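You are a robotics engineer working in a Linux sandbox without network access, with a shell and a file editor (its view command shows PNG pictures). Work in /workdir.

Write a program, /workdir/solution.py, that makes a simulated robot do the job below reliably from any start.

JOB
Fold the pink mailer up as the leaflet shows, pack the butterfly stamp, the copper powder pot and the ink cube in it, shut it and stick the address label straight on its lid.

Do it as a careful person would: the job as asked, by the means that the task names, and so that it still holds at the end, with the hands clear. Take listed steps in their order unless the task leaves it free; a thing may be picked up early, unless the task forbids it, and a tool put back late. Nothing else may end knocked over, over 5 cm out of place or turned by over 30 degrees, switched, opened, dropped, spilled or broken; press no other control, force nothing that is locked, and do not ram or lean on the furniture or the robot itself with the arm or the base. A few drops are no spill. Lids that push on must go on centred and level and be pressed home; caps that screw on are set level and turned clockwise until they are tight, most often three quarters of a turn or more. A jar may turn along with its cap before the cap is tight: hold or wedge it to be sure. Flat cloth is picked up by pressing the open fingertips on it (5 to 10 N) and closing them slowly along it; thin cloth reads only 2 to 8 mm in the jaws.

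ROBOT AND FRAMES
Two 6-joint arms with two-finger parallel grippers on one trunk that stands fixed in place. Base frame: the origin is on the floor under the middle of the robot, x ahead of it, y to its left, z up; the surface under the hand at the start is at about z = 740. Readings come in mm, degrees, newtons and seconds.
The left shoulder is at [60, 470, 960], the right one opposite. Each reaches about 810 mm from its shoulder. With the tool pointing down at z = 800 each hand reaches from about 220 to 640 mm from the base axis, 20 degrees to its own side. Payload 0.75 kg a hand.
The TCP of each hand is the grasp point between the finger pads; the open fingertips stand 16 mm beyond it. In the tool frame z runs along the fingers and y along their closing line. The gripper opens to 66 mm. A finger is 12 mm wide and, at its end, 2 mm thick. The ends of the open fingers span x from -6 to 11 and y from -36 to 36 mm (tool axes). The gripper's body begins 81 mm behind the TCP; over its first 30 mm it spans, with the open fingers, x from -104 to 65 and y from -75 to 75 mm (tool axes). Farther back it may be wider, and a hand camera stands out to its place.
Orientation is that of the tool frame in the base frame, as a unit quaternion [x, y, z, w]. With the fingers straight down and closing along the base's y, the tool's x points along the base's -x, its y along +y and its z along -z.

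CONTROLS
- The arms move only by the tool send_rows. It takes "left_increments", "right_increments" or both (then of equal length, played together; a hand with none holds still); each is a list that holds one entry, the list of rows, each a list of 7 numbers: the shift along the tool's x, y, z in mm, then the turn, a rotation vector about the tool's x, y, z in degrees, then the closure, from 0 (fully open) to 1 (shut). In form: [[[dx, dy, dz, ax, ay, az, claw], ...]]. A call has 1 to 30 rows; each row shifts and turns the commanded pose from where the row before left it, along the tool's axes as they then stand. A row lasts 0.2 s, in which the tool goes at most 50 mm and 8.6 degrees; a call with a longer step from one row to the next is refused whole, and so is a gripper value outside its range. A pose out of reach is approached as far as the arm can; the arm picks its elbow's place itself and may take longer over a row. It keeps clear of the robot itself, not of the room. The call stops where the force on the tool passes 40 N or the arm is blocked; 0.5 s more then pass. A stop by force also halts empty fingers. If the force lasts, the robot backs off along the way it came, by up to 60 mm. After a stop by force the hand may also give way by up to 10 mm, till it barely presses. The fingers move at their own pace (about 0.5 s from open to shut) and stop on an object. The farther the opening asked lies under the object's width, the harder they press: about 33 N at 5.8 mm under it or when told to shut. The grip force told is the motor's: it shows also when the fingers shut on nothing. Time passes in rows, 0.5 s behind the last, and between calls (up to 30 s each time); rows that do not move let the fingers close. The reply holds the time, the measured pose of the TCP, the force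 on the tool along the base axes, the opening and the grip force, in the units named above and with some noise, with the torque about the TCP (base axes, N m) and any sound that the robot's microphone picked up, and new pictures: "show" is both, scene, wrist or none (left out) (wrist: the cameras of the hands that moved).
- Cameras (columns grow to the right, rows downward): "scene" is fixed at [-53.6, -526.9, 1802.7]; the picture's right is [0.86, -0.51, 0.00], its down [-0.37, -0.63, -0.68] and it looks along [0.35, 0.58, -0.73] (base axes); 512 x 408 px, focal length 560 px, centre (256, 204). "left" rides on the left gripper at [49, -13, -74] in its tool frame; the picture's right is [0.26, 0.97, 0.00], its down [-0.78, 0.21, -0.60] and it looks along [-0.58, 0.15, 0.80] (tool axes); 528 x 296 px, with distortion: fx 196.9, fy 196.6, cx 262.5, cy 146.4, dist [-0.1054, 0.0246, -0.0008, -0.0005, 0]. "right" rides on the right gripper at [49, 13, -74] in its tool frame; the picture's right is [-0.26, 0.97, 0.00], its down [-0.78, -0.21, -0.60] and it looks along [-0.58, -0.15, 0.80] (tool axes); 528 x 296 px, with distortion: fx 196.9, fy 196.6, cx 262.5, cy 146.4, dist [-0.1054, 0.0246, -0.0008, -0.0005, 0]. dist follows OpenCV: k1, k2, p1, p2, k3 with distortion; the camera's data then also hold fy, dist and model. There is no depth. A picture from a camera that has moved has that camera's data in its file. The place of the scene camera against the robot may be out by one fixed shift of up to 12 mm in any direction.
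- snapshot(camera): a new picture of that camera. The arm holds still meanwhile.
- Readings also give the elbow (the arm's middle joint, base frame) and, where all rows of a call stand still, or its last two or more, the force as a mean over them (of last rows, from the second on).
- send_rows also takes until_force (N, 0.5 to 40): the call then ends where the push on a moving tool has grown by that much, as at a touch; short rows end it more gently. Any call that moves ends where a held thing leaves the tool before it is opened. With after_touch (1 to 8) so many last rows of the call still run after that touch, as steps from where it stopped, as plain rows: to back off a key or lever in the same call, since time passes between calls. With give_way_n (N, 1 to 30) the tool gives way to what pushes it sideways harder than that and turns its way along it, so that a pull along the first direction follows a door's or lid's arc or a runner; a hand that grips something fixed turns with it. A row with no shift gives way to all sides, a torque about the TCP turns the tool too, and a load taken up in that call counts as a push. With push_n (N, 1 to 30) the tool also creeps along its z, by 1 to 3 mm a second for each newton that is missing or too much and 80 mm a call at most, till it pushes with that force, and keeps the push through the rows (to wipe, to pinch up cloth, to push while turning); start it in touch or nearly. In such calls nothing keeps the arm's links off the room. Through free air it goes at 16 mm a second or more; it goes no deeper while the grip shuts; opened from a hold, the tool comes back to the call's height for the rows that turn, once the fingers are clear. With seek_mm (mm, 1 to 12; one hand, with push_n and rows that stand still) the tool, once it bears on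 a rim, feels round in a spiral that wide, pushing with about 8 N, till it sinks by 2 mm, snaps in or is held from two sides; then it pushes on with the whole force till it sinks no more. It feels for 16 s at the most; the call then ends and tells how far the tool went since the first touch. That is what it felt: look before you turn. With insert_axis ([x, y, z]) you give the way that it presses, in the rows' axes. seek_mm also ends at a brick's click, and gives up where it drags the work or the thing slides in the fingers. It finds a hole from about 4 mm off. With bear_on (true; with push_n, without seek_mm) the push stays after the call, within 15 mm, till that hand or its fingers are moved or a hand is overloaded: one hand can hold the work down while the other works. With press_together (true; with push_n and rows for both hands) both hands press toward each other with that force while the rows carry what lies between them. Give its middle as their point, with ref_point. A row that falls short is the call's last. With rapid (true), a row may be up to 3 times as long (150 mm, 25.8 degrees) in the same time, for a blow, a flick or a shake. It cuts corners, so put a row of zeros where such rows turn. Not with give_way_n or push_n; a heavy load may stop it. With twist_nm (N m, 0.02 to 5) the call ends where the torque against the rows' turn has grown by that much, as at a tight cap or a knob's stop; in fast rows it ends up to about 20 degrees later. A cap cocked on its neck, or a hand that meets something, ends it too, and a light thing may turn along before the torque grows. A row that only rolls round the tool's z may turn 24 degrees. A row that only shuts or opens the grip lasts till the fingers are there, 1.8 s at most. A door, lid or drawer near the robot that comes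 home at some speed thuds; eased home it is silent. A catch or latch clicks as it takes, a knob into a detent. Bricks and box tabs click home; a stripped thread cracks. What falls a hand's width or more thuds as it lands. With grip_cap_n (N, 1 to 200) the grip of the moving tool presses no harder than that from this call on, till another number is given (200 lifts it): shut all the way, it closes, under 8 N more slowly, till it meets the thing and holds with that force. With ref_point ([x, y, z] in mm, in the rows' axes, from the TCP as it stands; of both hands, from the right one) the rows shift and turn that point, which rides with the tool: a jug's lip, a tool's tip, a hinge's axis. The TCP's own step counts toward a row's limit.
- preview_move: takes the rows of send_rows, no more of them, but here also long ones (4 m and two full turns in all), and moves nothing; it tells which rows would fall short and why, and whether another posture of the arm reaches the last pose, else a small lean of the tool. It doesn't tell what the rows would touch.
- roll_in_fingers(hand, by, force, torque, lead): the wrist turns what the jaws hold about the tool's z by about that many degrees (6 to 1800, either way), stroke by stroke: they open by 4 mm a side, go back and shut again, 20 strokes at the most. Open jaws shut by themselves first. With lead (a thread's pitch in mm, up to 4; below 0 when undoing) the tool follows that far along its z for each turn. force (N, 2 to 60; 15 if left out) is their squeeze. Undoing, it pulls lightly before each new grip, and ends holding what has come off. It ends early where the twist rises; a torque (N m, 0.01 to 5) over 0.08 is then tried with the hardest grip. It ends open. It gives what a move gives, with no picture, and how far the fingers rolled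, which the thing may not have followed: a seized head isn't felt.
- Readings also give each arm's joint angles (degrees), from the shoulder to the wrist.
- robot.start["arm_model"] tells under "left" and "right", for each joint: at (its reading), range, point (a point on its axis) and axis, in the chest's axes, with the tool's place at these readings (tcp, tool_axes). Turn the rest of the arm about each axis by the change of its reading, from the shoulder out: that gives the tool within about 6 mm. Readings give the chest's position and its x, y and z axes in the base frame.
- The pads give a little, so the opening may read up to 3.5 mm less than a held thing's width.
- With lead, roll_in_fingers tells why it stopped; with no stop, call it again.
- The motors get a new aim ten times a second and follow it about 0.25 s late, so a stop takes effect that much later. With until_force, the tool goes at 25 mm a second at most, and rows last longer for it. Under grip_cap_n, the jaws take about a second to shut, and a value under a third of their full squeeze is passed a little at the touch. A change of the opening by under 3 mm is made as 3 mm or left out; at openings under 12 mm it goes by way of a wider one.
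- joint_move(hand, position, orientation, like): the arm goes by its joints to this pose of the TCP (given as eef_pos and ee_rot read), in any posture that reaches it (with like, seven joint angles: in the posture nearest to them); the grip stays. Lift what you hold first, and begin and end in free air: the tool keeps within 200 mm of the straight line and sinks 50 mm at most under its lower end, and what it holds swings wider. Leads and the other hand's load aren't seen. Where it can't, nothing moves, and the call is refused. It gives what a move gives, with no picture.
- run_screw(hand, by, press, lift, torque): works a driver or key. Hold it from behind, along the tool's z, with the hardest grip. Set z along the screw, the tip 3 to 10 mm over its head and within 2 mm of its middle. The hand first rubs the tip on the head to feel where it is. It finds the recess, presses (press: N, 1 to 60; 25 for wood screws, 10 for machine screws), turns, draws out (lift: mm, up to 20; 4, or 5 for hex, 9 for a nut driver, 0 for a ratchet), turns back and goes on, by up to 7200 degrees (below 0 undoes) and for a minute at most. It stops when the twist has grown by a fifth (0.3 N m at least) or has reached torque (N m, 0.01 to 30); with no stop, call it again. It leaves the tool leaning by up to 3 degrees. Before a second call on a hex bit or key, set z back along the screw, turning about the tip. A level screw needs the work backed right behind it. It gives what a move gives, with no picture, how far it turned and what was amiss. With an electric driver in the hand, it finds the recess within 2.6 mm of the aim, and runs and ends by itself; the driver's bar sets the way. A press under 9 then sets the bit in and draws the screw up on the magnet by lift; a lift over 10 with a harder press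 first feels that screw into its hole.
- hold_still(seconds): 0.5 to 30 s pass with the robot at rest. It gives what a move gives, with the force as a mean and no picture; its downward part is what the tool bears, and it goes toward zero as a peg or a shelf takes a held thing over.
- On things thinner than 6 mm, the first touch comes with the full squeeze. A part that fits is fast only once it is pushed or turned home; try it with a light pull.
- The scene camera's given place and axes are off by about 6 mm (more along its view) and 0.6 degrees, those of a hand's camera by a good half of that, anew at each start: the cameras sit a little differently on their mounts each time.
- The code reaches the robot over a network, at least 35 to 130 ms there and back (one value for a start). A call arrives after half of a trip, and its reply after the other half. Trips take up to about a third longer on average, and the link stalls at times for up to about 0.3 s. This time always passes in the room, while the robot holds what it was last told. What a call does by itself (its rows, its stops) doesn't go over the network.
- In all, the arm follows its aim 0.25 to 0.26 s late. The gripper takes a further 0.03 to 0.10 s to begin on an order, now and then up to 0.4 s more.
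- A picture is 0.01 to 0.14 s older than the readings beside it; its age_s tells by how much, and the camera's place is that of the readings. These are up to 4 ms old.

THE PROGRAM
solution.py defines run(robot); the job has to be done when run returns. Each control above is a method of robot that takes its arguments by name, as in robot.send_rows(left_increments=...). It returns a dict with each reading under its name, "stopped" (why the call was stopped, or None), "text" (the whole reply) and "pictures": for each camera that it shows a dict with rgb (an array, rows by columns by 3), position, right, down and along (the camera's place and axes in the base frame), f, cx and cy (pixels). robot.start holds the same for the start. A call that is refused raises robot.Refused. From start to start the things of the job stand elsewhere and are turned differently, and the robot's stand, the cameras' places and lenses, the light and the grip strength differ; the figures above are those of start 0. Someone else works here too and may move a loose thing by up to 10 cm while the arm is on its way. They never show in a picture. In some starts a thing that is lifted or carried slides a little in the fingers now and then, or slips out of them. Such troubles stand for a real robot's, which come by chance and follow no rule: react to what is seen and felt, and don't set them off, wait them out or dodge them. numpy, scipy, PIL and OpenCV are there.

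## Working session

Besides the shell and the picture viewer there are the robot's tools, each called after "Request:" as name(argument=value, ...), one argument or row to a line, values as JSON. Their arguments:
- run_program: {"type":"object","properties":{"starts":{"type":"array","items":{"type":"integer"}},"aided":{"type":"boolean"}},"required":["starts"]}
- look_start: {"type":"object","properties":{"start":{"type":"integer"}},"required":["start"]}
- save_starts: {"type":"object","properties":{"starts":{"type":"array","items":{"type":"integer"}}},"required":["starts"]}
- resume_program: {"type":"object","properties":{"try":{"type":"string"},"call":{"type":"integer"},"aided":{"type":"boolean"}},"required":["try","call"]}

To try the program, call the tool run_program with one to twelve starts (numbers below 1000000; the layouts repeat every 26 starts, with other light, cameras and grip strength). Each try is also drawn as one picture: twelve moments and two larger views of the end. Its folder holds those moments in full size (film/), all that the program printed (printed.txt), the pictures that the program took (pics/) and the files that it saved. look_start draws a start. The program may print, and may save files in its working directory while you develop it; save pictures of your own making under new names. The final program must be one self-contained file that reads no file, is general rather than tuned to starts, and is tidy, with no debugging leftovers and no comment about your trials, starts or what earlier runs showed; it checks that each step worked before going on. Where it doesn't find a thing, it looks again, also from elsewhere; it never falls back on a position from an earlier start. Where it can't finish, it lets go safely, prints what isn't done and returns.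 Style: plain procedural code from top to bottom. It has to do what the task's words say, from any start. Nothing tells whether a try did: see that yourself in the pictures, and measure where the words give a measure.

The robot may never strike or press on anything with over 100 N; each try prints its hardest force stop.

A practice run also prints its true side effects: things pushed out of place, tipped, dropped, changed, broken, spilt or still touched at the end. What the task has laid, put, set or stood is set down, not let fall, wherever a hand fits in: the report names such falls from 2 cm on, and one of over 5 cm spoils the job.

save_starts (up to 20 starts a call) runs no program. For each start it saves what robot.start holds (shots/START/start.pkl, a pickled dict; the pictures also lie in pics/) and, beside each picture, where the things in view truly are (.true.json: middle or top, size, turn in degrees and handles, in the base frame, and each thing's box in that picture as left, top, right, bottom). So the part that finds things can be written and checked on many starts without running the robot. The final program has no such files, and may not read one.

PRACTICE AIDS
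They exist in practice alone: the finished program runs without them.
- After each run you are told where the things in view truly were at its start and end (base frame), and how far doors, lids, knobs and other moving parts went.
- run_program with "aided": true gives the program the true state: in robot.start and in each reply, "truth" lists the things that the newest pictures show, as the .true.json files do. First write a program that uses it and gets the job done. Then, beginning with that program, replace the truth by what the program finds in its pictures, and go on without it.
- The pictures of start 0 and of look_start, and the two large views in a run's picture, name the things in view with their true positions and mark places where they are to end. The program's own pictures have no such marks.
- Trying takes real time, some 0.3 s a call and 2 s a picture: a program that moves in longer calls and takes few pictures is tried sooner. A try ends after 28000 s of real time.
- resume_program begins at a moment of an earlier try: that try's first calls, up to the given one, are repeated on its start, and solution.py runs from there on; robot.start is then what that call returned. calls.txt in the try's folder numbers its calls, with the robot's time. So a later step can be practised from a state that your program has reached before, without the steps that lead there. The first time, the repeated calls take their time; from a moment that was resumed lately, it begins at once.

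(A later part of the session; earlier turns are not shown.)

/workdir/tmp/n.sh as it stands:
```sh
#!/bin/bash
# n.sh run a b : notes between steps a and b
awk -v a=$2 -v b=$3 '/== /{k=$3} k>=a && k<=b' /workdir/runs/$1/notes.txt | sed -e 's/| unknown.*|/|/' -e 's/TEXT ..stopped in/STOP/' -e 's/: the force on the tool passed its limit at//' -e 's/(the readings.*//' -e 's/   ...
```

```bash
cd /workdir && sed -n 420,1094p src/c_job.py
```

```text
    """What the left hand has to keep clear of while it deals with a thing."""
    return [n for n in S['seen'] if n != name] + [TRAY] * bool(S['latched'])


def best_azimuth(name, foot, azimuths):
    """Of some azimuths, the one from which the left hand best takes or sets down a thing at that place, and its merit."""
    d = foot - S['left']['point'][1]

    def merit(azimuth):
        aslant = wrap(azimuth - np.degrees(np.arctan2(d[1], d[0])))  # the wrist's roll ends where this is nought
        room = hand_room('left', item_key(name, foot, azimuth, 66), others(name), np.outer((0, 30, 60, 90), UP))
        return min(*room, abs(aslant) - 15, 10) - 0.02 * abs(aslant - 45)

    return max(((azimuth, merit(azimuth)) for azimuth in azimuths), key=lambda option: option[1])


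def cross(name, goal):
    """Bring the left hand to a key on its way to a thing or with it, as low as the tray and the other things allow."""
    h, arm = 'left', S['left']
    here, balls = key(*aimed(h)), hand_balls(h, arm['opening'])
    if S['carrying']:
        balls = np.vstack([balls, [4, 0, 10, 32]])

    def risk(height):
        ends = [in_reach(h, over(k, z))[:2] for k in (here, goal) for z in range(110, height, 20)]
        way = route(h, tips_at(arm, in_reach(h, over(here, height))[0], arm['aim'] + arm['zero']), in_reach(h, over(goal, height)))
        poses = [(p - R @ TIP, R) for p, R in ends] + [fk(arm, q)[:2] for q in way]
        room = (gap(np.array([p + balls[:, :3] @ R.T for p, R in poses]), others(name)) - balls[:, 3]).min(1)
        return np.sum(np.maximum(14 - room, 0) ** 2) + 0.5 * height

    descend(h, goal, min(range(50 if S['carrying'] else 90, 271, 20), key=risk))


def draw_away(name):
    """Slide a thing away from the tray under a fingertip."""
    h, (top, yaw) = 'left', S['seen'][name]
    R, goal = sideways(h, 40, 0, 0), top + [0, 60, 0]
    descend(h, key(top + 10 * UP, R, 0))
    glide(h, [key(top, R), key(top, R, 0, 5), key(goal, R, 0, 5), key(goal, R)], 3)
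    S['seen'][name] = goal, yaw


def in_tray(name):
    u, v, _ = (S['seen'][name][0] - at(0, 0)) @ Rz(S['place'][2])
    return bool(S['latched']) and abs(u) < 66 and abs(v) < 40


def pick_up(name):
    """Take a thing from the table with the left hand and tell how it is turned against the hand's azimuth."""
    h = 'left'
    for _ in range(5):
        top, yaw = S['seen'][name]
        azimuth, merit = best_azimuth(name, np.r_[top[:2], TABLE], np.arange(-180, 180, 10) if name == POT else yaw + np.arange(4) * 90)
        if in_tray(name):
            break
        if merit < 0 and S['latched'] and gap(top, [TRAY]) < 95:
            draw_away(name)
            continue
        cross(name, over(item_key(name, np.r_[top[:2], TABLE], azimuth, 66), 62))
        if not spot(name, h):
            if not search(name):
                break
        elif np.linalg.norm(S['seen'][name][0] - top) < 12:
            top, seen_yaw = S['seen'][name]
            azimuth += 0 if name == POT else (seen_yaw - azimuth + 45) % 90 - 45
            goal = item_key(name, np.r_[top[:2], TABLE], azimuth, 66)
            settle(h, over(goal, 45))
            settle(h, goal)
            grip(h, 0, grip_cap_n=20)
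            if not 28 < S[h]['width'] < 54:
                raise Failed('the %s is not in the fingers' % name)
            S['carrying'] = name, goal
            return seen_yaw - azimuth
    raise Failed('the %s is not to be found on the table' % name)


def set_down(goal):
    """Lower the thing in the left hand until it stands, let go and lift the hand."""
    h, (p, R) = 'left', goal[:2]
    if S[h]['width'] < 28:
        raise Failed('the thing has slipped out of the fingers')
    settle(h, key(p + 32 * UP, R))
    for z in (14, 6, 0, -5):
        glide(h, [key(p + z * UP, R)], 4)
        height = where(h)[0][2] - p[2]
        if height > z + 5:
            break
    if height > 19:
        raise Failed('something lies where the thing is to stand')
    glide(h, [key(p + max(z, height - 3) * UP, R)], 2)
    S['carrying'] = None
    grip(h, S[h]['width'] + 9, grip_cap_n=200)
    rise(h, 75)


def working_area():
    """Balls (centres, radii) that the hands and the card will fill while the mailer is folded."""
    start = S['place'].copy()
    S['place'] = np.r_[at(0, 50)[:2] - [50, 0], -90]
    P, r = [card_points({}, start)], []
    for stage in STAGES:
        shift, room = best_place(stage)
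        bare, most = best_place(stage, [LABEL])
        S['place'][:2] += (shift if room > min(most, 9) - 3 else bare)[:2]
        keys, fold = needs(stage)
        P.append(card_points(fold, S['place']))
        r += [balls_at(h, k) for h, k in keys]
    S['place'] = start
    P = np.vstack(P)
    return np.vstack([P] + [b[0] for b in r]), np.concatenate([np.zeros(len(P))] + [b[1] for b in r])


def clear_space():
    """Move the things that lie in the way of the folding farther off."""
    P, r = working_area()
    for name, item in ITEMS.items():
        if (gap(P, [name]) - r).min() > 6:
            continue
        tops = np.array([S['seen'][n][0] for n in ITEMS])
        spots = np.mgrid[S['near'] + 75:S['far'] + 30:10, 100:tops[:, 1].max() + 25:10].reshape(2, -1).T
        rest = tops[[n != name for n in ITEMS], :2]
        low = P[:, 2] - r < TABLE + 45
        room = np.minimum((np.linalg.norm(spots[:, None] - P[low, :2], axis=2) - r[low]).min(1) - 32,
                          np.linalg.norm(spots[:, None] - rest, axis=2).min(1) - 65)
        foot = np.r_[spots[np.argmax(np.minimum(room, 25) - 0.02 * np.linalg.norm(spots - S['seen'][name][0][:2], axis=1))], TABLE]
        turned = pick_up(name)
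        azimuth = best_azimuth(name, foot, np.arange(-180, 180, 10))[0]
        goal = item_key(name, foot, azimuth)
        cross(name, over(goal, 50))
        set_down(goal)
        S['seen'][name] = foot + item['size'] * UP, azimuth + turned
        if not spot(name, 'left'):
            return False
    return True


def turn_blank():
    """Slide the flat blank round under both hands' fingertips until its lid points away from the robot."""
    look()
    yaw = S['place'][2]
    whole = wrap(-90 - yaw)
    if abs(whole) < 5 and np.linalg.norm(best_place('left')[0]) < 30:
        return True
    turn, first, v, reach = whole, -whole, 0, 118  # the fingers stand on the two sides
    if abs(whole) > 40 or min(hand_room(h, k, S['seen'])[0] for h, k in drag_keys(at(0, 0)[:2], first, reach).items()) < 3:
        turn = np.clip(2 * whole, -60, 60)  # or close together in the middle, where they slip by half
        first, v, reach = -turn / 2, 50, 72
    middle = at(0, v)[:2]

    def turned(angle):
        return np.r_[middle - v * heading(yaw + angle + 90)[:2], yaw + angle]

    card = np.vstack([card_points({}, turned(a)) for a in np.linspace(0, turn, 2 + int(abs(turn) / 15))])
    keys = [item for a in (first, first + turn) for item in drag_keys(middle, a, reach).items()]
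    free = best_shift(keys, card, S['seen'], middle)[0][:2]
    S['place'] = turned(turn) + np.r_[free, 0]
    final = np.zeros(2) if v else best_place('left')[0][:2]
    way = [(middle, first), (middle + free, first), (middle + free, first + 1.1 * turn + 2 * np.sign(turn)),
           (middle + free + final, first + turn)]
    for h, k in drag_keys(middle, first, reach, 12).items():
        descend(h, k)
    rows = [drag_keys(middle, first, reach, z, press) for z, press in ((9, 0), (6, 0), (CARD, 0), (CARD, 4), (CARD, 7), (CARD, 10))]
    for (p0, a0), (p1, a1) in zip(way, way[1:]):
        n = int(max(np.linalg.norm(p1 - p0) / 5, abs(a1 - a0) / 2.5)) + 1
        rows += [drag_keys(p0 + f * (p1 - p0), a0 + f * (a1 - a0), reach, CARD, 10) for f in np.arange(1, n + 1) / n]
    rows += [drag_keys(*way[-1], reach, z, press) for z, press in ((CARD, 5), (CARD, 0), (10, 0), (25, 0))]
    play({h: solve(h, [row[h] for row in rows]) for h in HANDS})
    S['place'] = turned(turn / 2 if v else turn) + np.r_[free + final, 0]
    return False


# ---------------------------------------------------------------- folding the tray

def fold_back_ear(h):
    """Lift a back ear by the friction of a finger on its edge and fold it flat over, so that it springs back to upright."""
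    o, name = other(h), h + ' back ear'

    def ear(angle, radius, lead=0, tilt=8, width=66):
        return key(side_arc(h, 84.8, 74, angle, radius) + lead, sideways(h, tilt), width, finger=1)

    pin(o, -SIDE[h] * 34, 42, sideways(o, 20), h)
    inward = heading(S['place'][2] + 90 + 90 * SIDE[h])
    descend(h, ear(0, 54.4, 8 * UP))
    if S['fold'][name] < 18:
        lead = give(h, 9 * inward) * [1, 1, 0.6]
        glide(h, [ear(0, 54.4, -2.5 * UP), ear(0, 48.4, -2 * UP), ear(0, 48.4, lead - 2 * UP)], 2)
        glide(h, [ear(a, 48.4, lead - 2 * UP) for a in range(5, 56, 5)], 3)
        glide(h, [ear(50, 62.4), ear(25, 60.4), ear(8, 56.4)])
    glide(h, [ear(a, 48.4, 4 * inward - min(14, 48.4 * sin(a) - 6) * UP, 8, 66 - 36 * (a - 25) / 65) for a in np.linspace(25, 90, 9)]
          + [ear(a, 34, 2 * UP, 8 + 17 * (a - 90) / 90, 30) for a in np.linspace(105, 180, 8)], 6)
    glide(h, [ear(a, 34 + (180 - a) / 4, 0, 25, 30) for a in np.linspace(165, 90, 6)], 8)
    S['fold'][name] = 91
    look()
    return S['fold'][name] > 78


def fold_back_wall():
    """Break the back wall's crease by its standing ear: partly where the flat blank has room, then fully."""
    h, o = 'left', 'right'
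    stage, angle, R = ('back', 64, sideways(o, 28, 6)) if S['fold']['back'] < 19 else ('front', 87, facing(o, 16))
    pin(o, 55, -22, R, stage, 15)
    take_ear('low ear', 1)
    turn_ear(angle, 2, 5)
    turn_ear(angle / 2 - 2, 1)
    aside(h)
    S['fold']['back'] = angle / 2 - 5
    look()
    return S['fold']['back'] > 33


def start_front_wall():
    """Rock the base up by the back wall, get a finger under the front wall and give that its first fold."""
    h = 'right'
    aside('left')
    look()
    rest = S['fold']['back']
    take_ear('low ear', 4)
    aside(h)
    turn_ear(rest - 18, 4)
    S['fold'].update(back=rest, base=18)
    look()
    descend(h, under_key(-112, 45, 20, 56))
    glide(h, [under_key(-106, 10, 26), under_key(-78, 8, 34)], 8)
    let_go('left')
    pin('left', -10, 0, sideways('left', 33), force=20)
    keys = [key(front_arc(22, a, min(42, 28 + a / 5)) + 2 * UP, lean(105 + a / 4, 38 - a / 8, -90), 66 - a / 3, finger=1)
            for a in np.linspace(30, 102, 6)]
    glide(h, keys, 6)
    glide(h, [key(front_arc(22, a, r), keys[-1][1], 40, finger=1) for a, r in ((60, 46), (42, 56), (42, 70))], 8)
    S['fold']['front'] = 42
    look()
    return S['fold']['front'] > 28


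def fold_front_wall():
    """Fold the front wall flat onto the base, so that it springs back to upright."""
    h = 'right'
    R = sideways(h)
    pin('left', -10, 33, sideways('left', 30, 9), 'front', 20)
    descend(h, key(at(28, -108, 20), R, 0))
    glide(h, [key(front_arc(28, a, 54, -7) - 14 * UP, R) for a in (42, 55, 70, 85)]
          + [key(front_arc(28, a, 44, ahead) + 2 * UP, R, 0, press) for a, ahead, press in ((100, -4, 0), (113, 0, 0), (132, 10, 4))])
    for _ in range(10):  # the wall is stiff from here on: keep the finger near its edge
        _, v, z = (where(h)[0] - at(0, -51.5)) @ Rz(S['place'][2])
        angle = np.degrees(np.arctan2(z, -v))
        probe('%.0f r%.0f F%s' % (angle, np.hypot(v, z), (np.array(S['reply']['right_wrist_force']) @ Rz(S['place'][2])).round()))
        if angle > 147:
            break
        glide(h, [key(aimed(h)[0] + 0.8 * (front_arc(28, angle + 8, 43) - where(h)[0]), R, 0, 4)], 3)
    glide(h, [key(front_arc(28, a, 46 + (170 - a) / 4), R) for a in np.linspace(150, 90, 5)], 8)
    S['fold'].update({'front': 87, 'left front ear': -30, 'right front ear': -30})
    look()
    return angle > 140 and S['fold']['front'] > 70


def fold_front_ear(h):
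    """Sweep a front ear round against the wall, which the other hand keeps leaning out a little."""
    s, o, name = SIDE[h], other(h), h + ' front ear'
    pin(o, 0, -29, sideways(o, 28), h + ' ear')
    glide(o, [key(aimed(o)[0], sideways(o, 28, 5), 0, S[o]['press'])], 3, 3)
    look()
    R = sweep_key(h, 0)[1]
    descend(h, key(at(s * 108, -106, 70), R, 0), 100)
    glide(h, [key(at(s * 108, -96, 16), R)], 15, free=True)
    glide(h, [sweep_key(h, a) for a in np.r_[-40:36:15, 50:163:16]])
    glide(h, [sweep_key(h, 135, 20), sweep_key(h, 110, 45), sweep_key(h, 90, 80)], 8)
    S['fold'][name] = 85
    look()
    return S['fold'][name] > 72


def square_up():
    """By the front wall, stand that upright and slide the mailer square to the place for its right side."""
    h = 'left'
    aside('right')
    aside(h)
    look()
    pinch(h, 'wall', front_key(S['fold']['front'] - S['fold']['base'], 36), 8, 75)
    glide(h, [front_key(a, 0, 9) for a in np.linspace(S['fold']['front'], 92, 4)], 3, 3)
    make_room(h, 'right side')
    glide(h, [key(aimed(h)[0], front_key(a)[1], 0, 11) for a in (95, 90)], 3, 2)
    S['fold'].update(front=88, base=0)
    aside(h)
    look()
    return S['fold']['front'] > 77 and abs(wrap(S['place'][2] + 90)) < 4 and np.linalg.norm(best_place('right side')[0]) < 20


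def hold_for(h):
    """Have the other hand hold the mailer while this one works on its side: by the back ear, or by the finished side."""
    o = other(h)
    for _ in range(3):
        if h == 'left' and not S[o]['holds']:
            pinch(o, 'wall', wall_key(o, 36), 8, 75)
            make_room(o, 'left side')
        if h == 'right' and not S[o]['holds']:
            take_ear('high ear', 6)
        set_back_wall(82)
        look()
        if S['fold']['back'] > 74:
            return
        aside(o)
        look()
    raise Failed('the back wall does not stand up')


def set_back_wall(*angles):
    """Until the right side locks it, the back wall leans back for that side to pass the lid, then stands square."""
    if not S['latched']:
        for angle in angles:
            turn_ear(angle, 11)


def heel(h, angle):
    """Have the mailer tipped by an angle about its lower edge on the side of the hand that holds it."""
    (p, R), edge = aimed(h), at(SIDE[h] * 88, 0)
    Q = rotv(np.radians(SIDE[h] * (angle - S['heel'])) * heading(S['place'][2] + 90))
    S['heel'] = angle
    glide(h, [key(edge + Q @ (p - edge), Q @ R, None, S[h]['press'])], 3, 2)


def side_creases(h):
    return [h + ' outer', h + ' top', h + ' inner']


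def side_angles(h):
    """How far a side's outer wall stands up, and how far its inner wall is curled over."""
    outer, top, inner = [S['fold'][name] for name in side_creases(h)]
    return outer, top + inner


def rolled(h):
    return side_angles(h)[0] > 80 and side_angles(h)[1] > 150


def crease_side(h):
    """Get a finger under a side, stand its outer wall against the ears and break the crease on top of it."""
    def about_foot(angle, radius):
        return side_key(h, 88.2 + radius * cos(angle), 1.4 + radius * sin(angle), np.interp(angle, (45, 88), (30, 15)), 66, 1)

    def about_top(angle, radius, lead=0):
        u, z = 88.2 - radius * sin(angle) - lead * cos(angle), 54.4 + radius * cos(angle) - lead * sin(angle)
        return side_key(h, u, z, 15, np.interp(angle, (40, 70, 95), (66, 42, 10)), 1)

    hold_for(h)
    S['clicked'] = False
    heel(other(h), 6.5)
    descend(h, side_key(h, 208, 14, 30, 66, 1))
    glide(h, [side_key(h, 187, 12, 30, 66, 1)])
    probe('heeled')
    heel(other(h), 0)
    glide(h, [about_foot(a, r) for a, r in ((15, 98), (30, 96), (45, 94), (60, 90), (75, 84), (88, 79))])
    probe('up')
    glide(h, [about_top(10, 25, 9), about_top(40, 25, 9), about_top(65, 25, 9), about_top(50, 25)], 4)
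    probe('70')
    set_back_wall(*SQUARE)
    glide(h, [about_top(62, 27, 9), about_top(76, 42, 9)], 4)
    probe('76')
    glide(h, [about_top(95, 45, 6), about_top(112, 46, 5)], 4)
    probe('118')
    glide(h, [about_top(90, 43), about_top(55, 42)] + [side_key(h, u, z, 15, 50, 1) for u, z in ((90, 92), (135, 90), (150, 120))], 8)
    S['fold'].update(zip(side_creases(h), (40, 48, 16)))
    look()
    return side_angles(h)[1] > 35


def press_side(h):
    """From a pinch on a rolled side, push its inner wall down, then press on its top."""
    grip(h, 0, grip_cap_n=10)
    p, R = where(h)
    for press in (10, 18):
        glide(h, [key(p, R, 0, press)], 3)
    glide(h, [key(where(h)[0], R, 0)], 3)
    u = (where(h)[0] - at(0, 0)) @ heading(S['place'][2])
    grip(h, 33, grip_cap_n=200)
    rise(h, 75)
    probe('free')
    p, R = at(u - SIDE[h] * 1.5, -16, 57), facing(h)
    settle(h, key(p + 12 * UP, R, 5))
    for press in (13, 22):
        glide(h, [key(p, R, 5, press)], 3)
    rise(h, 75)


def roll_side(h):
    """Stand an outer wall up, curl its inner wall over the ears and bring the tab to its slot."""
    hold_for(h)
    outer, curl = side_angles(h)
    if curl < 85:
        descend(h, side_key(h, 160, 60, 15, 14), 130)
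        glide(h, [side_key(h, 88.2 + 76 * cos(a), 1.4 + 76 * sin(a), 15, min(a - 40, 50)) for a in np.linspace(55, 108, 6)]
              + [side_key(h, 57, 60, 15, 50)])
    else:  # the side is hooked over already: the trailing finger stands it up
        keys = [side_key(h, 90 + 54 * cos(a) - 9 * sin(tilt) + gap, 54 * sin(a) - 8 * cos(tilt), tilt, 66, 1)
                for a, tilt, gap in zip(np.linspace(outer, 90, 4), (10, 18, 26, 34), (8, 0, 0, -2))]
        descend(h, keys[0], 120)
        glide(h, keys[1:] + [side_key(h, 46, 62, 20, 50)], 4)
    probe('over')
    set_back_wall(*SQUARE)
    glide(h, [side_key(h, 52, 58, 20, 36), side_key(h, 49, 45, 15, 37)], 3)
    probe('backed')
    glide(h, [side_key(h, 51, 27, 7, 37), side_key(h, 57, 14, 0, 34), side_key(h, 61, 11, 0, 30)], 3)
    probe('curl')
    for rock in (5, 9):  # leaning the hand lifts the inner wall, so that its tab can slide over the base
        z = where(h, fingertip(aimed(h)[1], S[h]['width'], -1))[0][2] - TABLE
        glide(h, [side_key(h, u, z + tilt / 4, tilt, width) for u, tilt, width in ((62, 0, 29), (71, 0.8 * rock, 17), (78, rock, 6), (80, 0, 0))], 2, 2)
        grip(h, 0)
        probe('pinch')
        if S[h]['width'] < 12:
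            break
    if not 5 < S[h]['width'] < 13:
        raise Failed('the inner wall has not come round')
    press_side(h)
    S['fold'].update(dict.fromkeys(side_creases(h), 90))
    look()
    return rolled(h)


def lock(angles):
    """Note creases that can no longer move."""
    S['fold'].update(angles)
    S['latched'] += list(angles)


def latch_side(h):
    """Squeeze and press a rolled side until its tab has clicked home."""
    if not rolled(h) and not roll_side(h):
        return False
    if not S['clicked']:
        descend(h, wall_key(h, 36), 75)
        grip(h, 0)
        press_side(h)
        look()
    if not (S['clicked'] and rolled(h)):
        return False
    lock(dict.fromkeys(side_creases(h), 90) | {'base': 0, 'front': 88.5, 'back': 88.5, h + ' front ear': 88, h + ' back ear': 88})
    if h == 'right':
        let_go('left', 22, 12)
        aside('left')
    return True


# ---------------------------------------------------------------- packing and shutting

def place_tray():
    """Slide the tray to where it is packed, shut and labelled."""
    h = 'right'
    for _ in range(3):
        if not S[h]['holds']:
            look()
            if abs(wrap(S['place'][2] + 90)) < 7 and np.linalg.norm(best_place('tray')[0]) < 16:
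                return True
            pinch(h, 'wall', wall_key(h, 36), 8, 75)
        make_room(h, 'tray')
        let_go(h)
    return False


def pack(name):
    """Carry a thing round to the left of the tray, in over its wall, and stand it in its place."""
    h = 'left'
    (u, v), height = ITEMS[name]['goal'], ITEMS[name]['grip'] + 84
    if not in_tray(name):
        if not place_tray():
            return False
        gate = key(at(-220, -45, height), packed_key(name)[1])
        descend(h, gate)
        turned = pick_up(name)
        cross(name, gate)
        locate(['right'])
        goal = packed_key(name)
        glide(h, [key(at(u, -25, height), goal[1]), over(goal, height - 10)], 15, 7, True)
        set_down(goal)
        S['seen'][name] = at(u, v, CARD + ITEMS[name]['size'][2]), S['place'][2] + 90 + turned
        glide(h, [key(at(u, -20, 90), goal[1], 66)], 15, 7, True)
        found = spot(name, h)
        glide(h, [gate], 20, 7, True)
        locate(['right'])
        if not (found or search(name)) or not in_tray(name):
            return False
    del S['seen'][name]  # from now on it goes where the tray goes
    return True


def take_wing(h):
    """Carry a wing round onto the upright lid and squeeze the two together."""
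    descend(h, wing_key(h, -40, 38), 170)
    glide(h, [wing_key(h, a, np.interp(a, (60, 110), (37, 30))) for a in np.r_[-15:166:15, 175]])
    grip(h, 0)
    probe(h + ' wing')
    if S[h]['width'] < 3.5:
        glide(h, [wing_key(h, -60, 38)], 8)
        raise Failed('the %s wing has not come round' % h)
    S[h]['holds'] = 'wing'


def bear_down(h, press):
    """Press down on what a hand holds, and follow it should it sink."""
    for _ in range(2):
        p, R = aimed(h)
        glide(h, [key(np.r_[p[:2], min(p[2], where(h)[0][2])], R, None, press)], 3)


def leave_wing(h):
    glide(h, [wing_key(h, a, r) for a, r in ((175, 30), (150, 30), (120, 30), (90, 30), (55, 36), (40, 60))], 8)
    rise(h, 170)
    S[h]['holds'] = None
    S['fold'][h + ' wing'] = 100


def fold_wing(h):
    """Fold a wing while the other hand holds the lid; the left hand then keeps its hold for the tuck flap."""
    o = other(h)
    if S[o]['holds'] != 'lid':
        if not place_tray():
            return False
        pinch(o, 'lid', key(at(SIDE[o] * 10, LID, 134), sideways(o, 35, roll=180), 66), 8, 225)
    take_wing(h)
    if h == 'right':
        leave_wing(h)
    release(o)
    return True


def fold_tuck_flap():
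    """Push the tuck flap over near its edge, following the lid as that gives way with the hand that holds it."""
    h, o = 'right', 'left'
    if not S[o]['holds'] and not fold_wing(o):
        return False
    bear_down(o, 10)
    descend(h, tuck_key(-35, 42), 225)
    glide(h, [tuck_key(a, 38) for a in (-15, 0, 15, 30)])
    along = heading(S['place'][2] + 90)
    for _ in range(12):
        tip = where(h)[0] - 1.4 * ((where(o)[0] - at(0, 51)) @ along) * along
        _, v, z = (tip - at(0, LID, 154.6)) @ Rz(S['place'][2])
        angle = np.degrees(np.arctan2(-v, z))
        probe('%.0f r%.0f' % (angle, np.hypot(v, z)))
        if angle > 97 or np.linalg.norm(aimed(h)[0] - where(h)[0]) > 24:
            break
        goal, R = tuck_key(min(angle + 24, 112), 38)[:2]
        glide(h, [key(aimed(h)[0] + 0.8 * (goal - tip), R)], 4)
    glide(h, [tuck_key(a, r) for a, r in ((90, 44), (60, 46), (40, 50), (20, 70))], 8)
    S['fold']['tuck'] = 55
    leave_wing(o)
    look()
    return S['fold']['tuck'] > 38


def shut_lid():
    """Break the lid's crease, then bring the lid down with one finger on it and one holding the tuck flap in."""
    h, o = 'right', 'left'
    span = np.array([cos(28), sin(28)])

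    def on_flap(lid, tuck, lead):
        return vee_key(on_tuck(lid, tuck, 33), on_tuck(lid, tuck, 33) + 40 * span, lead)

    def on_both(lid, tuck, depth, lead):
        return vee_key(on_tuck(lid, tuck, depth), on_lid(lid, 76), lead)

    def on_top(lid, radius, lead=(0, 0), press=0):
        return vee_key(on_lid(lid, radius) - 60 * span, on_lid(lid, radius), lead, press)

    R = sideways(o, 35)
    descend(o, key(at(-86, 5, 68), R, 0), 130)
    glide(o, [key(at(-86, 5, 56), R), key(at(-86, 5, 56), R, 0, 20)], 3)
    look()
    clear = vee_key(np.array([-20, 146]), np.array([-20, 146]) + 10 * span)
    if S['fold']['lid'] < 30:
        descend(h, key(at(130, 82, 140), lid_key(0)[1], 0), 140)
        glide(h, [lid_key(-19)], 15, free=True)
        glide(h, [lid_key(a) for a in range(0, 81, 10)], 7)
        probe('lid80')
        glide(h, [lid_key(a) for a in (65, 50, 36)] + [clear], 8)
    else:
        descend(h, clear, 200)
    glide(h, [on_flap(38, 50, (0, 0))], 8)
    glide(h, [on_flap(48, 55, (0, -2)), on_flap(55, 64, (1, -3)), on_flap(56, 80, (4, -3)), on_both(55, 98, 32, (7, -2)),
              on_both(55, 109, 31, (9, -2)), on_both(65, 108, 30, (9, -3)), on_both(76, 106, 25, (9, -4))], 4)
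    probe('vee')
    glide(h, [on_top(78, 80, (0, -4))], 2)
    glide(h, [on_top(90, 82, (0, -2)), on_top(90, 82, press=12)], 3)
    rise(h, 130)
    rise(o, 130)
    S['fold'].update(lid=90, tuck=90)
    look()
    if min(S['fold']['lid'], S['fold']['tuck']) < 77:
        return False
    lock({'lid': 90, 'tuck': 90, 'left wing': 90, 'right wing': 90})
    return True


# ---------------------------------------------------------------- the label

def label_key(y, z, width, tilt):
    """The right hand's lower fingertip at a place along the label in the feeder."""
    middle, yaw = S['seen'][LABEL]
    return key(middle + y * heading(yaw + 90) + z * UP, hand_axes(yaw + 90, tilt, -90), width, finger=1)


def take_label():
    """Pinch the end of the label that stands out of the feeder and peel it off."""
    h = 'right'
    look()
    room = {tilt: hand_room(h, label_key(-62, -12, 40, tilt), [], np.outer(range(0, 91, 15), UP)).min() for tilt in range(30, 55, 3)}
    tilt = max(room, key=lambda t: min(room[t], 9) - 0.2 * abs(t - 45))
    descend(h, label_key(-66, 45, 40, tilt), 170)
    if not spot(LABEL, h):
        search(LABEL)
        return False
    descend(h, label_key(-62, -12, 40, tilt), 100)
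    glide(h, [label_key(-36 - (45 - tilt) / 5, -12, 40, tilt)], 4)
    glide(h, [label_key(-33, -6, 25, tilt), label_key(-32, 0, 8, tilt)], 2)
    grip(h, 0)
    glide(h, [label_key(y, z, 0, tilt) for y, z in ((-30, 20), (-35, 45), (-60, 80))], 3)
    middle, yaw = S['seen'][LABEL]
    score, top, turn = match(view(h), LABEL, middle, 16)
    return score < 0.5 or np.linalg.norm(top - middle) > 7 or abs(wrap(turn - yaw)) > 15


def stick_label():
    """Set the label's far end on the lid, lay it down toward the front and press it on all over."""
    h, o = 'right', 'left'
    R = sideways(o, 30)
    descend(h, over(lay_key(52, 74), 130), 150)
    settle(h, over(lay_key(52, 74), 122))
    glide(h, [lay_key(a, r) for a, r in ((52, 74), (48, 73.8), (40, 73.5), (30, 73), (20, 72.5), (12, 72), (6, 72))], 3)
    descend(o, key(at(LABEL_U, 35, 70), R, 0))
    glide(o, [key(at(LABEL_U, 35, 56), R), key(at(LABEL_U, 35, 56), R, 0, 4)], 3)
    glide(h, [lay_key(6, 72, 16), lay_key(4, 72, 16, 12), lay_key(6, 72, 16, 24)], 2)
    aside(h)
    for u, v in [(u, v) for v in (30, 0, -30) for u in (0, -22, 22)]:
        p = at(LABEL_U + u, v, 56)
        glide(o, [key(aimed(o)[0], R), key(aimed(o)[0] + 10 * UP, R), key(p + 10 * UP, R), key(p, R), key(p, R, 0, 5)], 4)
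    park(o)
    found = inspect(LABEL, h, at(LABEL_U, 0, 56))
    park(h)
    top, yaw = S['seen'][LABEL]
    return found and np.linalg.norm(top - at(LABEL_U, 0, 56)) < 16 and abs(wrap(yaw - S['place'][2])) < 6


# ---------------------------------------------------------------- the job

def steps():
    """What has to be done, in order: its name, how often to try, the creases that it moves, the function and its arguments."""
    todo = [('find the blank', 4, [], survey), ('find the things to pack', 2, [], search, *ITEMS), ('find the label', 2, [], search, LABEL),
            ('clear a space for folding', 3, [], clear_space), ('turn the blank', 10, [], turn_blank)]
    todo += [('fold the %s back ear' % h, 3, [h + ' back ear'], fold_back_ear, h) for h in HANDS]
    todo += [('fold the back wall', 4, ['back'], fold_back_wall),
             ('lift the front wall', 3, ['base', 'back', 'front'], start_front_wall),
             ('fold the front wall', 4, ['back', 'front', 'left front ear', 'right front ear'], fold_front_wall)]
    todo += [('fold the %s front ear' % h, 3, ['back', 'front', h + ' front ear'], fold_front_ear, h) for h in HANDS[::-1]]
    todo += [('set the mailer square', 4, ['base', 'back', 'front'], square_up)]
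    for h in HANDS[::-1]:
        creases = side_creases(h) + ['back'] * (h == 'right')
        todo += [('crease the %s side' % h, 3, creases, crease_side, h), ('roll the %s side over' % h, 4, creases, roll_side, h),
                 ('latch the %s side' % h, 4, creases, latch_side, h)]
    todo += [('pack the ' + name, 4, [], pack, name) for name in ITEMS]
    todo += [('fold the %s wing' % h, 3, ['lid'], fold_wing, h) for h in HANDS[::-1]]
    return todo + [('fold the tuck flap', 3, ['lid', 'tuck'], fold_tuck_flap),
                   ('shut the lid', 3, ['lid', 'tuck'], shut_lid),
                   ('take the label', 3, [], take_label), ('stick the label on', 1, [], stick_label)]


def run(robot):
    setup(robot)
    todo = steps()
    try:
        while todo:
            what, tries, S['creases'], act, *args = todo[0]
            attempt(what, act, *args, tries=tries)
            todo.pop(0)
    except (Failed, robot.Refused) as trouble:
        print('Stopped: %s. Not done: %s.' % (trouble, '; '.join(step[0] for step in todo)))
        for h in sorted(HANDS, key=lambda h: S[h]['press']):
            back_off(h)
```

```bash
cd /workdir && tmp/n.sh 076_start18 13 14 210 | head -40; echo; tmp/n.sh 076_start24 25 25 210 | head -24; echo; tmp/n.sh 076_start4 26 26 210 | head -20
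```

```text
 294 == 13 crease the right side
 303 [414 68 -89] Lbe=90 Lfe=88 B=82 F=90 Rbe=90 | moved [2 0 1] err [ 1 -0 -0.1] Rout~2 Rtop~-1 Rin~-1 | crease_side:1630
 308 probe heeled [0 1 0] Lbe=90 Lout=6 Lfe=88 Rfe=89 B=82 T=6 | l off [-1 2 -0] w2.0 r off [ 1 3 -2] w66.1 
 312 probe up [-3 4 -2] Lbe=93 Rin=5 Rtop=6 Lfe=88 Rfe=89 Rout=84 B=82 | l off [-2 2 0] w2.0 r off [-1 3 1] w66.1 
 314 probe 70 [-4 4 -3] Lbe=94 Rin=7 Lfe=88 Rtop=76 Rfe=89 Rout=77 Rbe=91 F=89 | l off [-2 2 0] w2.0 r off [ 1 1 -4] w57.7 
 318 probe 76 [-5 4 -3] Lbe=94 Rin=14 Rtop=79 Lfe=88 Rfe=90 Rout=90 F=90 Rbe=92 | l off [-1 7 4] w2.0 r off [-1 2 3] w34.7 
 320 probe 118 [-5 4 -3] Lbe=94 Rin=45 Rtop=83 Rfe=89 Rout=89 Lfe=88 Rbe=91 F=90 | l off [-1 7 4] w2.0 r off [-4 0 4] w10.1 
 324 [410 71 -92] Lbe=94 Lfe=88 B=82 F=89 Rin=20 Rbe=88 | moved [-5 4 -2] err [1 1 0.3] Rout~48 Rtop~45 | crease_side:1648
 324 == 14 roll the right side over
 327 [410 72 -91] Lbe=93 Lfe=88 B=71 F=89 Rin=20 Rbe=88 | moved [0 0 0] err [2 2 0.4] Rout~48 Rtop~45 | roll_side:1672
 335 [423 64 -88] Rin=20 Rtop=45 Lfe=88 Rfe=89 Rout=49 F=89 Lbe=88 Rbe=88 T=19 | moved [13 -7 3] err [14 -1 0.7] Rtop~35 Rin~9 B~22 | roll_side:1672
 347 [410 61 -87] Lbe=90 Lfe=88 B=60 F=89 Rbe=88 | moved [-14 -4 0] err [1 0 0] Rout~47 Rtop~44 Rin~19 | roll_side:1672
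 355 [418 60 -86] Rin=20 Lfe=88 Rfe=89 Rtop=45 Rout=48 F=89 Lbe=86 Rbe=88 T=21 | moved [ 8 -1 2] err [16 -1 1.1] Rtop~28 Rin~12 B~19 | roll_side:1672
 364 [405 57 -85] Lbe=92 Lfe=88 B=64 F=89 Rbe=88 | moved [-13 -3 0] err [ 1 -0 0.3] Rout~48 Rtop~41 Rin~22 | roll_side:1672
 372 [414 54 -83] Rin=20 Lfe=88 Rfe=89 Rtop=45 Rout=48 F=89 Lbe=88 Rbe=88 T=23 | moved [ 8 -3 3] err [18 -1 1.8] Rout~55 Rtop~22 B~17 | roll_side:1672
 375 [414 54 -83] Rin=20 Lfe=88 Rfe=89 Rtop=45 Rout=48 F=89 Lbe=88 T=23 | moved [ 0 -0 0] err [18 -1 1.9] Rout~55 Rtop~21 B~17 | 
 387 [399 50 -82] Lbe=91 Lfe=88 B=64 F=89 Rbe=88 | moved [-14 -4 1] err [ 1 -1 -0.1] Rout~48 Rtop~34 Rin~30 | roll_side:1672
 395 [407 49 -81] Rin=20 Lfe=88 Rfe=89 Rtop=45 F=89 Rout=48 Lbe=89 Rbe=88 T=25 | moved [ 7 -1 1] err [19 1 1] Rout~58 Rtop~5 Rin~33 B~15 | roll_side:1672
 407 [387 46 -82] Lbe=91 B=52 Lfe=88 F=89 Rbe=88 | moved [-20 -4 -1] err [ 1 -0 0.2] Rout~49 Rtop~19 Rin~45 | roll_side:1672
 415 [396 44 -80] Rin=20 Lfe=88 Rfe=89 Rtop=45 F=89 Rout=48 Lbe=86 Rbe=88 T=29 | moved [ 9 -1 2] err [22 4 0.5] Rout~76 Rtop~17 Rin~-39 B~7 | roll_side:1672
 423 [367 38 -78] Lbe=89 B=39 Lfe=88 F=89 | moved [-29 -6 2] err [ 1 -0 -0.1] Rout~49 Rtop~19 Rin~44 | roll_side:1672
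 432 [358 30 -78] Rin=20 Rtop=45 Rfe=89 Lfe=88 Rout=48 Lbe=88 F=89 | moved [-10 -8 -1] err [ 1 1 -0] Rtop~20 Rin~45 B~40 | roll_side:1672
 435 [358 30 -78] Rin=20 Rtop=45 Rfe=89 Lfe=88 Rout=48 Lbe=88 F=89 | moved [ 0 -0 0] err [1 1 0] Rtop~20 Rin~45 B~40 | 
 445 [359 29 -78] Lbe=91 Lfe=88 B=81 F=89 | moved [ 1 -1 0] err [ 1 -0 0.1] Rout~48 Rtop~21 Rin~44 | roll_side:1672
 451 probe over [-1 0 -0] Lbe=90 Rtop=66 Rin=26 Rout=88 Rfe=89 Lfe=88 Rbe=89 | l off [1 0 2] w2.0 r off [-0 2 1] w51.0 
 455 probe backed [-1 0 -0] Lbe=91 Rtop=81 Rin=32 Rout=90 Rfe=90 Lfe=88 Rbe=90 | l off [1 2 3] w2.0 r off [3 4 1] w38.6 
 457 probe curl [-1 0 -0] Rin=55 Lbe=91 Rout=90 Rfe=90 Rtop=99 Rbe=90 Lfe=88 | l off [1 2 3] w2.0 r off [-2 2 4] w29.7 
 460 probe pinch [-1 0 -0] Rin=106 Rout=90 Lbe=91 Rfe=90 Rtop=75 Rbe=90 Lfe=88 | l off [1 2 3] w2.0 r off [ 4 3 -0] w8.7 
 467 probe free [ 0 1 -0] Lbe=91 Rtop=77 Lfe=88 Rin=102 Rout=90 Rfe=89 Rbe=89 | l off [0 2 3] w2.0 r off [-0 -0 -1] w32.8 
 471 TEXT ['heard: click']
 477 [359 30 -78] Lbe=91 Lfe=88 B=88 F=89 Rin=97 | moved [1 1 0] err [1 1 0.7] Rout~87 Rtop~90 Rin~90 | roll_side:1700

 592 == 25 shut the lid
 596 [405 5 -85] Ltop=90 Lout=89 Lin=90 Lwing=104 B=90 F=90 tuck=59 Rwing=94 Rtop=93 | moved [ 1 0 -0] err [ 0 0 -0.7] | shut_lid:1852
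 603 probe lid80 [-0 -0 0] Ltop=90 Lwing=103 tuck=59 Lout=90 Lin=90 lid=75 F=90 Rwing=94 Rtop=93 B=91 | l off [ 0 -0 2] w0.0 r off [-2 -1 8] w0.0 CLICK
 607 STOP row 3 (right hand): the held thing left the tool; the commanded pose is now the measured one']
 609 STOP row 1 (right hand): the held thing left the tool; the commanded pose is now the measured one']
 611 STOP row 1 (right hand): the held thing left the tool; the commanded pose is now the measured one']
 613 STOP row 2 (right hand): the held thing left the tool; the commanded pose is now the measured one']
 620 [403 5 -87] Ltop=90 Lwing=103 Lout=90 lid=75 tuck=99 B=90 F=88 Rwing=94 Rtop=93 Rin=86 | moved [-1 0 -2] err [ 1 1 -0.1] lid~118 tuck~58 | 
 626 [404 5 -87] Ltop=90 Lwing=103 Lout=90 lid=75 tuck=99 B=90 F=88 Rwing=94 Rtop=93 Rin=86 | moved [ 0 -0 0] err [ 1 0 -0.1] lid~118 tuck~58 | shut_lid:1852
 634 probe vee [-1 -0 0] Ltop=90 Lout=90 lid=92 Lwing=103 tuck=88 F=89 Rwing=94 Rtop=93 B=91 Rin=86 | l off [ 1 -1 2] w0.0 r off [-2 1 5] w32.4 CLICK
 642 [401 4 -86] Ltop=90 Rtop=93 Lout=90 Lwing=103 Rwing=94 Rout=90 Rin=86 lid=91 F=89 tuck=88 B=91 Lin=89 | moved [-2 -0 1] err [-1 -0 0.3] | shut_lid:1871

 658 == 26 take the label
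 661 [408 -7 -85] Ltop=85 Rtop=92 Lout=90 Lwing=103 Lin=94 Rwing=94 Rout=90 Rin=87 lid=91 F=89 tuck=88 B=91 | moved [-0 -0 0] err None | take_label:1889
 672 [408 -7 -85] Rtop=92 Ltop=85 Rout=90 Rwing=94 Lout=90 Rin=87 Lwing=103 Lin=94 lid=91 F=89 tuck=88 B=91 | moved [-0 -0 0] err None | 
 675 [408 -7 -85] Rtop=92 Ltop=85 Rout=90 Rwing=94 Lout=90 Rin=87 Lwing=103 Lin=94 lid=91 F=89 tuck=88 B=91 | moved [ 0 0 -0] err None | take_label:1889
 679 match label 110 0.78 [ 424 -283 815] 299 err [-2 -0 0] 1 tilt 0 in box [276 -11 75] 23.8
 689 match label 16 0.29 [ 442 -295 815] 27 err [ 50 7 -54] 89 tilt 43 in box [290 6 75] 111.7
```

```bash
cd /workdir && cat src/dev.py | head -200
```

```text
# ================================================================ development hooks
import pickle, sys, os, time
np.set_printoptions(precision=1, suppress=True, linewidth=200)
CK, UPTO, USE = None, None, set()
NAMES = {'front wall': 'front', 'back wall': 'back', 'tuck flap': 'tuck', 'lid': 'lid'}
for _h in HANDS:
    NAMES.update({_h + ' outer wall': _h + ' outer', _h + ' wall top': _h + ' top', _h + ' inner wall': _h + ' inner', _h + ' lid wing': _h + ' wing',
                  _h + ' front ear': _h + ' front ear', _h + ' back ear': _h + ' back ear'})
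def short(n):
    for a, b in {'left ': 'L', 'right ': 'R', 'front ear': 'fe', 'back ear': 'be', 'front': 'F', 'back': 'B', 'outer': 'out', 'inner': 'in', 'base': 'T'}.items():
        n = n.replace(a, b)
    return n
def note(*a):
    if 'MOCK' not in globals():
        with open('notes.txt', 'a') as f:
            print('%4d' % S['robot'].n, *a, file=f)
def dump(name, rec):
    if 'MOCK' not in globals():
        with open(name, 'ab') as f:
            pickle.dump(rec, f)
def local(h, point=TIP):
    return ((where(h, point)[0] - at(0, 0, 0)) @ Rz(S['place'][2])).round(1)
def callers():
    f, names = sys._getframe(1), []
    while f:
        names.append('%s:%d' % (f.f_code.co_name, f.f_lineno) if f.f_back and f.f_back.f_code.co_name == 'counted' else f.f_code.co_name); f = f.f_back
    return '<'.join(n for n in names[:names.index('counted')] if n not in ('take', 'play', 'send', 'g', 'check', 'send_rows', '<dictcomp>')) if 'counted' in names else ''
class Counter:
    def __init__(s, robot, n=0):
        s.robot, s.n, s.start, s.Refused, s.truth = robot, n, robot.start, robot.Refused, {}
    def __getattr__(s, k):
        f = getattr(s.robot, k)
        def g(*a, **kw):
            s.n += 1
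            r = f(*a, **kw)
            if k == 'snapshot':
                s.truth = {t['name']: t for t in r.get('truth', [])}
            return r
        return g
_take = take
def take(reply):
    _take(reply)
    if 'cmd' in S['left'] and 'MOCK' not in globals():
        extra = [x for x in reply.get('text', '').split('\n') if not re.match(r'(left|right)[_ ]|t:|chest|truth|stops so far', x) and 'picture' not in x]
        if extra:
            note('TEXT', str(extra)[:200])
        rec = dict(n=S['robot'].n, t=reply['t'], by=callers())
        for h in HANDS:
            a = S[h]
            Y = Rz(S['place'][2]) if 'place' in S else np.eye(3)
            rec[h] = dict(q=a['q'].copy(), aim=a['aim'].copy(), press=a['press'], F=np.array(reply[h + '_wrist_force']) @ Y, w=a['width'],
                          off=(where(h)[0] - aimed(h)[0]) @ Y, tip=local(h) if 'place' in S else where(h)[0])
        dump('log.pkl', rec)
    return reply
_view, PICS = view, []
def view(h):
    pic = _view(h)
    pic['truth'], pic['n'] = S['robot'].truth, S['robot'].n
    pic['others'] = {k: (S[k]['q'].copy(), S[k]['width']) for k in HANDS}
    PICS.append(pic)
    return pic
def gauge(p, yaw):
    """Truth frame -> calibrated frame."""
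    a, b = S.get('gauge', (np.zeros(3), np.zeros(3)))
    d = Rz(b[2] - a[2]) @ [p[0] - a[0], p[1] - a[1], 0]
    return np.array([b[0] + d[0], b[1] + d[1], p[2]]), yaw + b[2] - a[2]
def true_state(T):
    fold = {NAMES[n[12:]]: t['now'] for n, t in T.items() if n[12:] in NAMES and 'now' in t}
    t = T.get('pink mailer')
    if t is None:
        return None, fold
    yaws = [t['yaw']]
    for n, k in (('right outer wall', 90), ('left outer wall', -90), ('front wall', 180), ('back wall', 0)):
        w = T.get('pink mailer ' + n)
        if w:
            a = np.degrees(np.arctan2(w['axis'][1], w['axis'][0])) + k
            yaws.append(t['yaw'] + (a - t['yaw'] + 90) % 180 - 90)
    yaw = np.mean(yaws)
    fold['base'] = t['tilt']
    p, yaw = gauge(np.array(t['centre']) - 51.5 * (1 - cos(t['tilt'])) * heading(yaw + 90), yaw)
    return np.r_[p[:2], yaw], fold
def scene_truth():
    S['robot'].snapshot(camera='scene')
    return S['robot'].truth
def describe(place, fold):
    return '%s %s' % (np.round(place), ' '.join('%s=%.0f' % (short(n), a) for n, a in fold.items() if abs(a) > 1.5))
def packed_pic(pic):
    return dict({k: v for k, v in pic.items() if k not in ('rgb', 'rays')}, png=cv2.imencode('.png', pic['rgb'])[1])
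def context():
    return dict(n=S['robot'].n, by=callers(), arms={h: {k: v for k, v in S[h].items()} for h in HANDS}, gauge=S.get('gauge'), place=np.copy(S.get('place')), fold=dict(S['fold']), seen=dict(S['seen']))
REAL = {k: globals().get(k) for k in ('locate', 'spot', 'match', 'find_blank', 'calibrate', 'confirmed')}
LAST = {}
def confirmed(views, x):
    LAST['hit'] = REAL['confirmed'](views, x)
    return LAST['hit']
def locate(hands):
    if 'MOCK' in globals():
        S['fold']['back'] = max(S['fold']['back'], 36 * (S['fold']['back'] > 31))
        return True
    PICS.clear()
    ctx, before = context(), S['place'].copy()
    ok = REAL['locate'](hands)
    pics = list(PICS)
    T = {}
    for p in pics:
        T.update(p['truth'])
    if T and any(n not in true_state(T)[1] for n in ['base'] + S['creases']):
        T = dict(scene_truth(), **T)
    place, fold = true_state(T)
    dump('data.pkl', dict(ctx, kind='locate', creases=tuple(S['creases']), latched=list(S['latched']), pics=[packed_pic(p) for p in pics], T=T))
    err = (S['place'] - place) if place is not None else None
    note(describe(S['place'], fold or S['fold']), '| moved', (S['place'] - before).round(), 'err', err if err is None else np.r_[err[:2].round(), wrap(err[2])],
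         *['%s~%.0f' % (short(n), S['fold'][n]) for n in S['creases'] if n not in fold or abs(fold[n] - S['fold'][n]) > 5],
         '' if LAST['hit'] > 0.8 else 'HIT %.2f' % LAST['hit'], '|', callers().split('<')[-1])
    return ok
def probe(tag):
    if 'MOCK' in globals() or 'gauge' not in S:
        return
    T = scene_truth()
    place, fold = true_state(T)
    note('  probe %-7s' % tag, describe(place - S['place'] if place is not None else 0, fold), '|',
         *['%s off %s w%.1f' % (h[0], ((where(h)[0] - aimed(h)[0]) @ Rz(S['place'][2])).round(), S[h]['width']) for h in HANDS], 'CLICK' * S['clicked'])
def true_thing(T, name):
    t = T[name]
    return gauge(np.array(t['centre']) + [0, 0, t['size'][2] / 2], t['yaw'])
def match(pic, name, middle, half):
    if 'MOCK' in globals():
        return (1 * (half > 20),) + S['seen'].get(name, true_thing(S['first'], name))
    out = REAL['match'](pic, name, middle, half)
    dump('data.pkl', dict(context(), kind='match', name=name, middle=middle, half=half, out=out, pics=[packed_pic(pic)], T=pic['truth']))
    text = ''
    if name in pic['truth']:
        top, yaw = true_thing(pic['truth'], name)
        text = 'err %s %.0f tilt %.0f' % ((out[1] - top).round(), 0 if name == POT else wrap(out[2] - yaw), pic['truth'][name]['tilt'])
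    note('match', name.split()[-1], half, '%.2f' % out[0], out[1].round(), '%.0f' % out[2], text, 'in box', ((out[1] - at(0, 0)) @ Rz(S['place'][2])).round(), '%.1f' % wrap(out[2] - S['place'][2]))
    return out
def find_blank():
    T = {t['name']: t for t in S['robot'].start.get('truth', [])}
    S.pop('gauge', None)
    if 'MOCK' in globals():
        S['first'], S['place'] = T, true_state(T)[0]
        return True
    PICS.clear()
    ok = REAL['find_blank']()
    for p in PICS:
        T.update(p['truth'])
    dump('data.pkl', dict(context(), kind='overview', pics=[packed_pic(p) for p in PICS], T=T))
    S['first'] = T
    note('blank', S['place'], 'true', true_state(T)[0], 'hit %.2f' % LAST['hit'])
    return ok
def calibrate(pics):
    if 'MOCK' in globals():
        return True
    T = pics[-1]['truth'] if 'pink mailer' in pics[-1]['truth'] else S['first']
    dump('data.pkl', dict(context(), kind='survey', pics=[packed_pic(p) for p in pics], T=T))
    true = true_state(T)[0]
    ok = REAL['calibrate'](pics)
    if true is not None:
        S['gauge'] = true, S['place'].copy()
    note('gauge', None if true is None else S['place'] - true, 'chi', S.get('chi'), ok)
    return ok
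_attempt = attempt
def run(robot):
    first, t0 = 0, time.time()
    if CK:
        import base64
        d = pickle.loads(base64.b64decode(CK))
        S.clear(); S.update(d['S']); first = d['k'] + 1
        S['robot'] = Counter(robot, d['n'])
    else:
        setup(Counter(robot))
    for k, (what, tries, S['creases'], act, *args) in list(enumerate(steps()))[first:]:
        count = [0]
        def counted(*a):
            count[0] += 1
            return act(*a)
        note('== %d %s' % (k, what))
        try:
            attempt(what, counted, *args, tries=tries)
        except Failed as e:
            print('FAILED step %d %s at call %d: %s' % (k, e, S['robot'].n, describe(S.get('place', 0), S['fold'])))
            return
        if count[0] > 1 + (act in (turn_blank, fold_back_wall)):
            print('step %d (%s) took %d tries' % (k, what, count[0]))
        if 'MOCK' not in globals():
            keep = {a: v for a, v in S.items() if a not in ('robot', 'reply')}
            pickle.dump(dict(S=keep, k=k, n=S['robot'].n), open('ck_%02d.pkl' % k, 'wb'))
        if k == UPTO:
            break
    print('ended after step %d, call %d, %.0f s real' % (k, S['robot'].n, time.time() - t0))
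```

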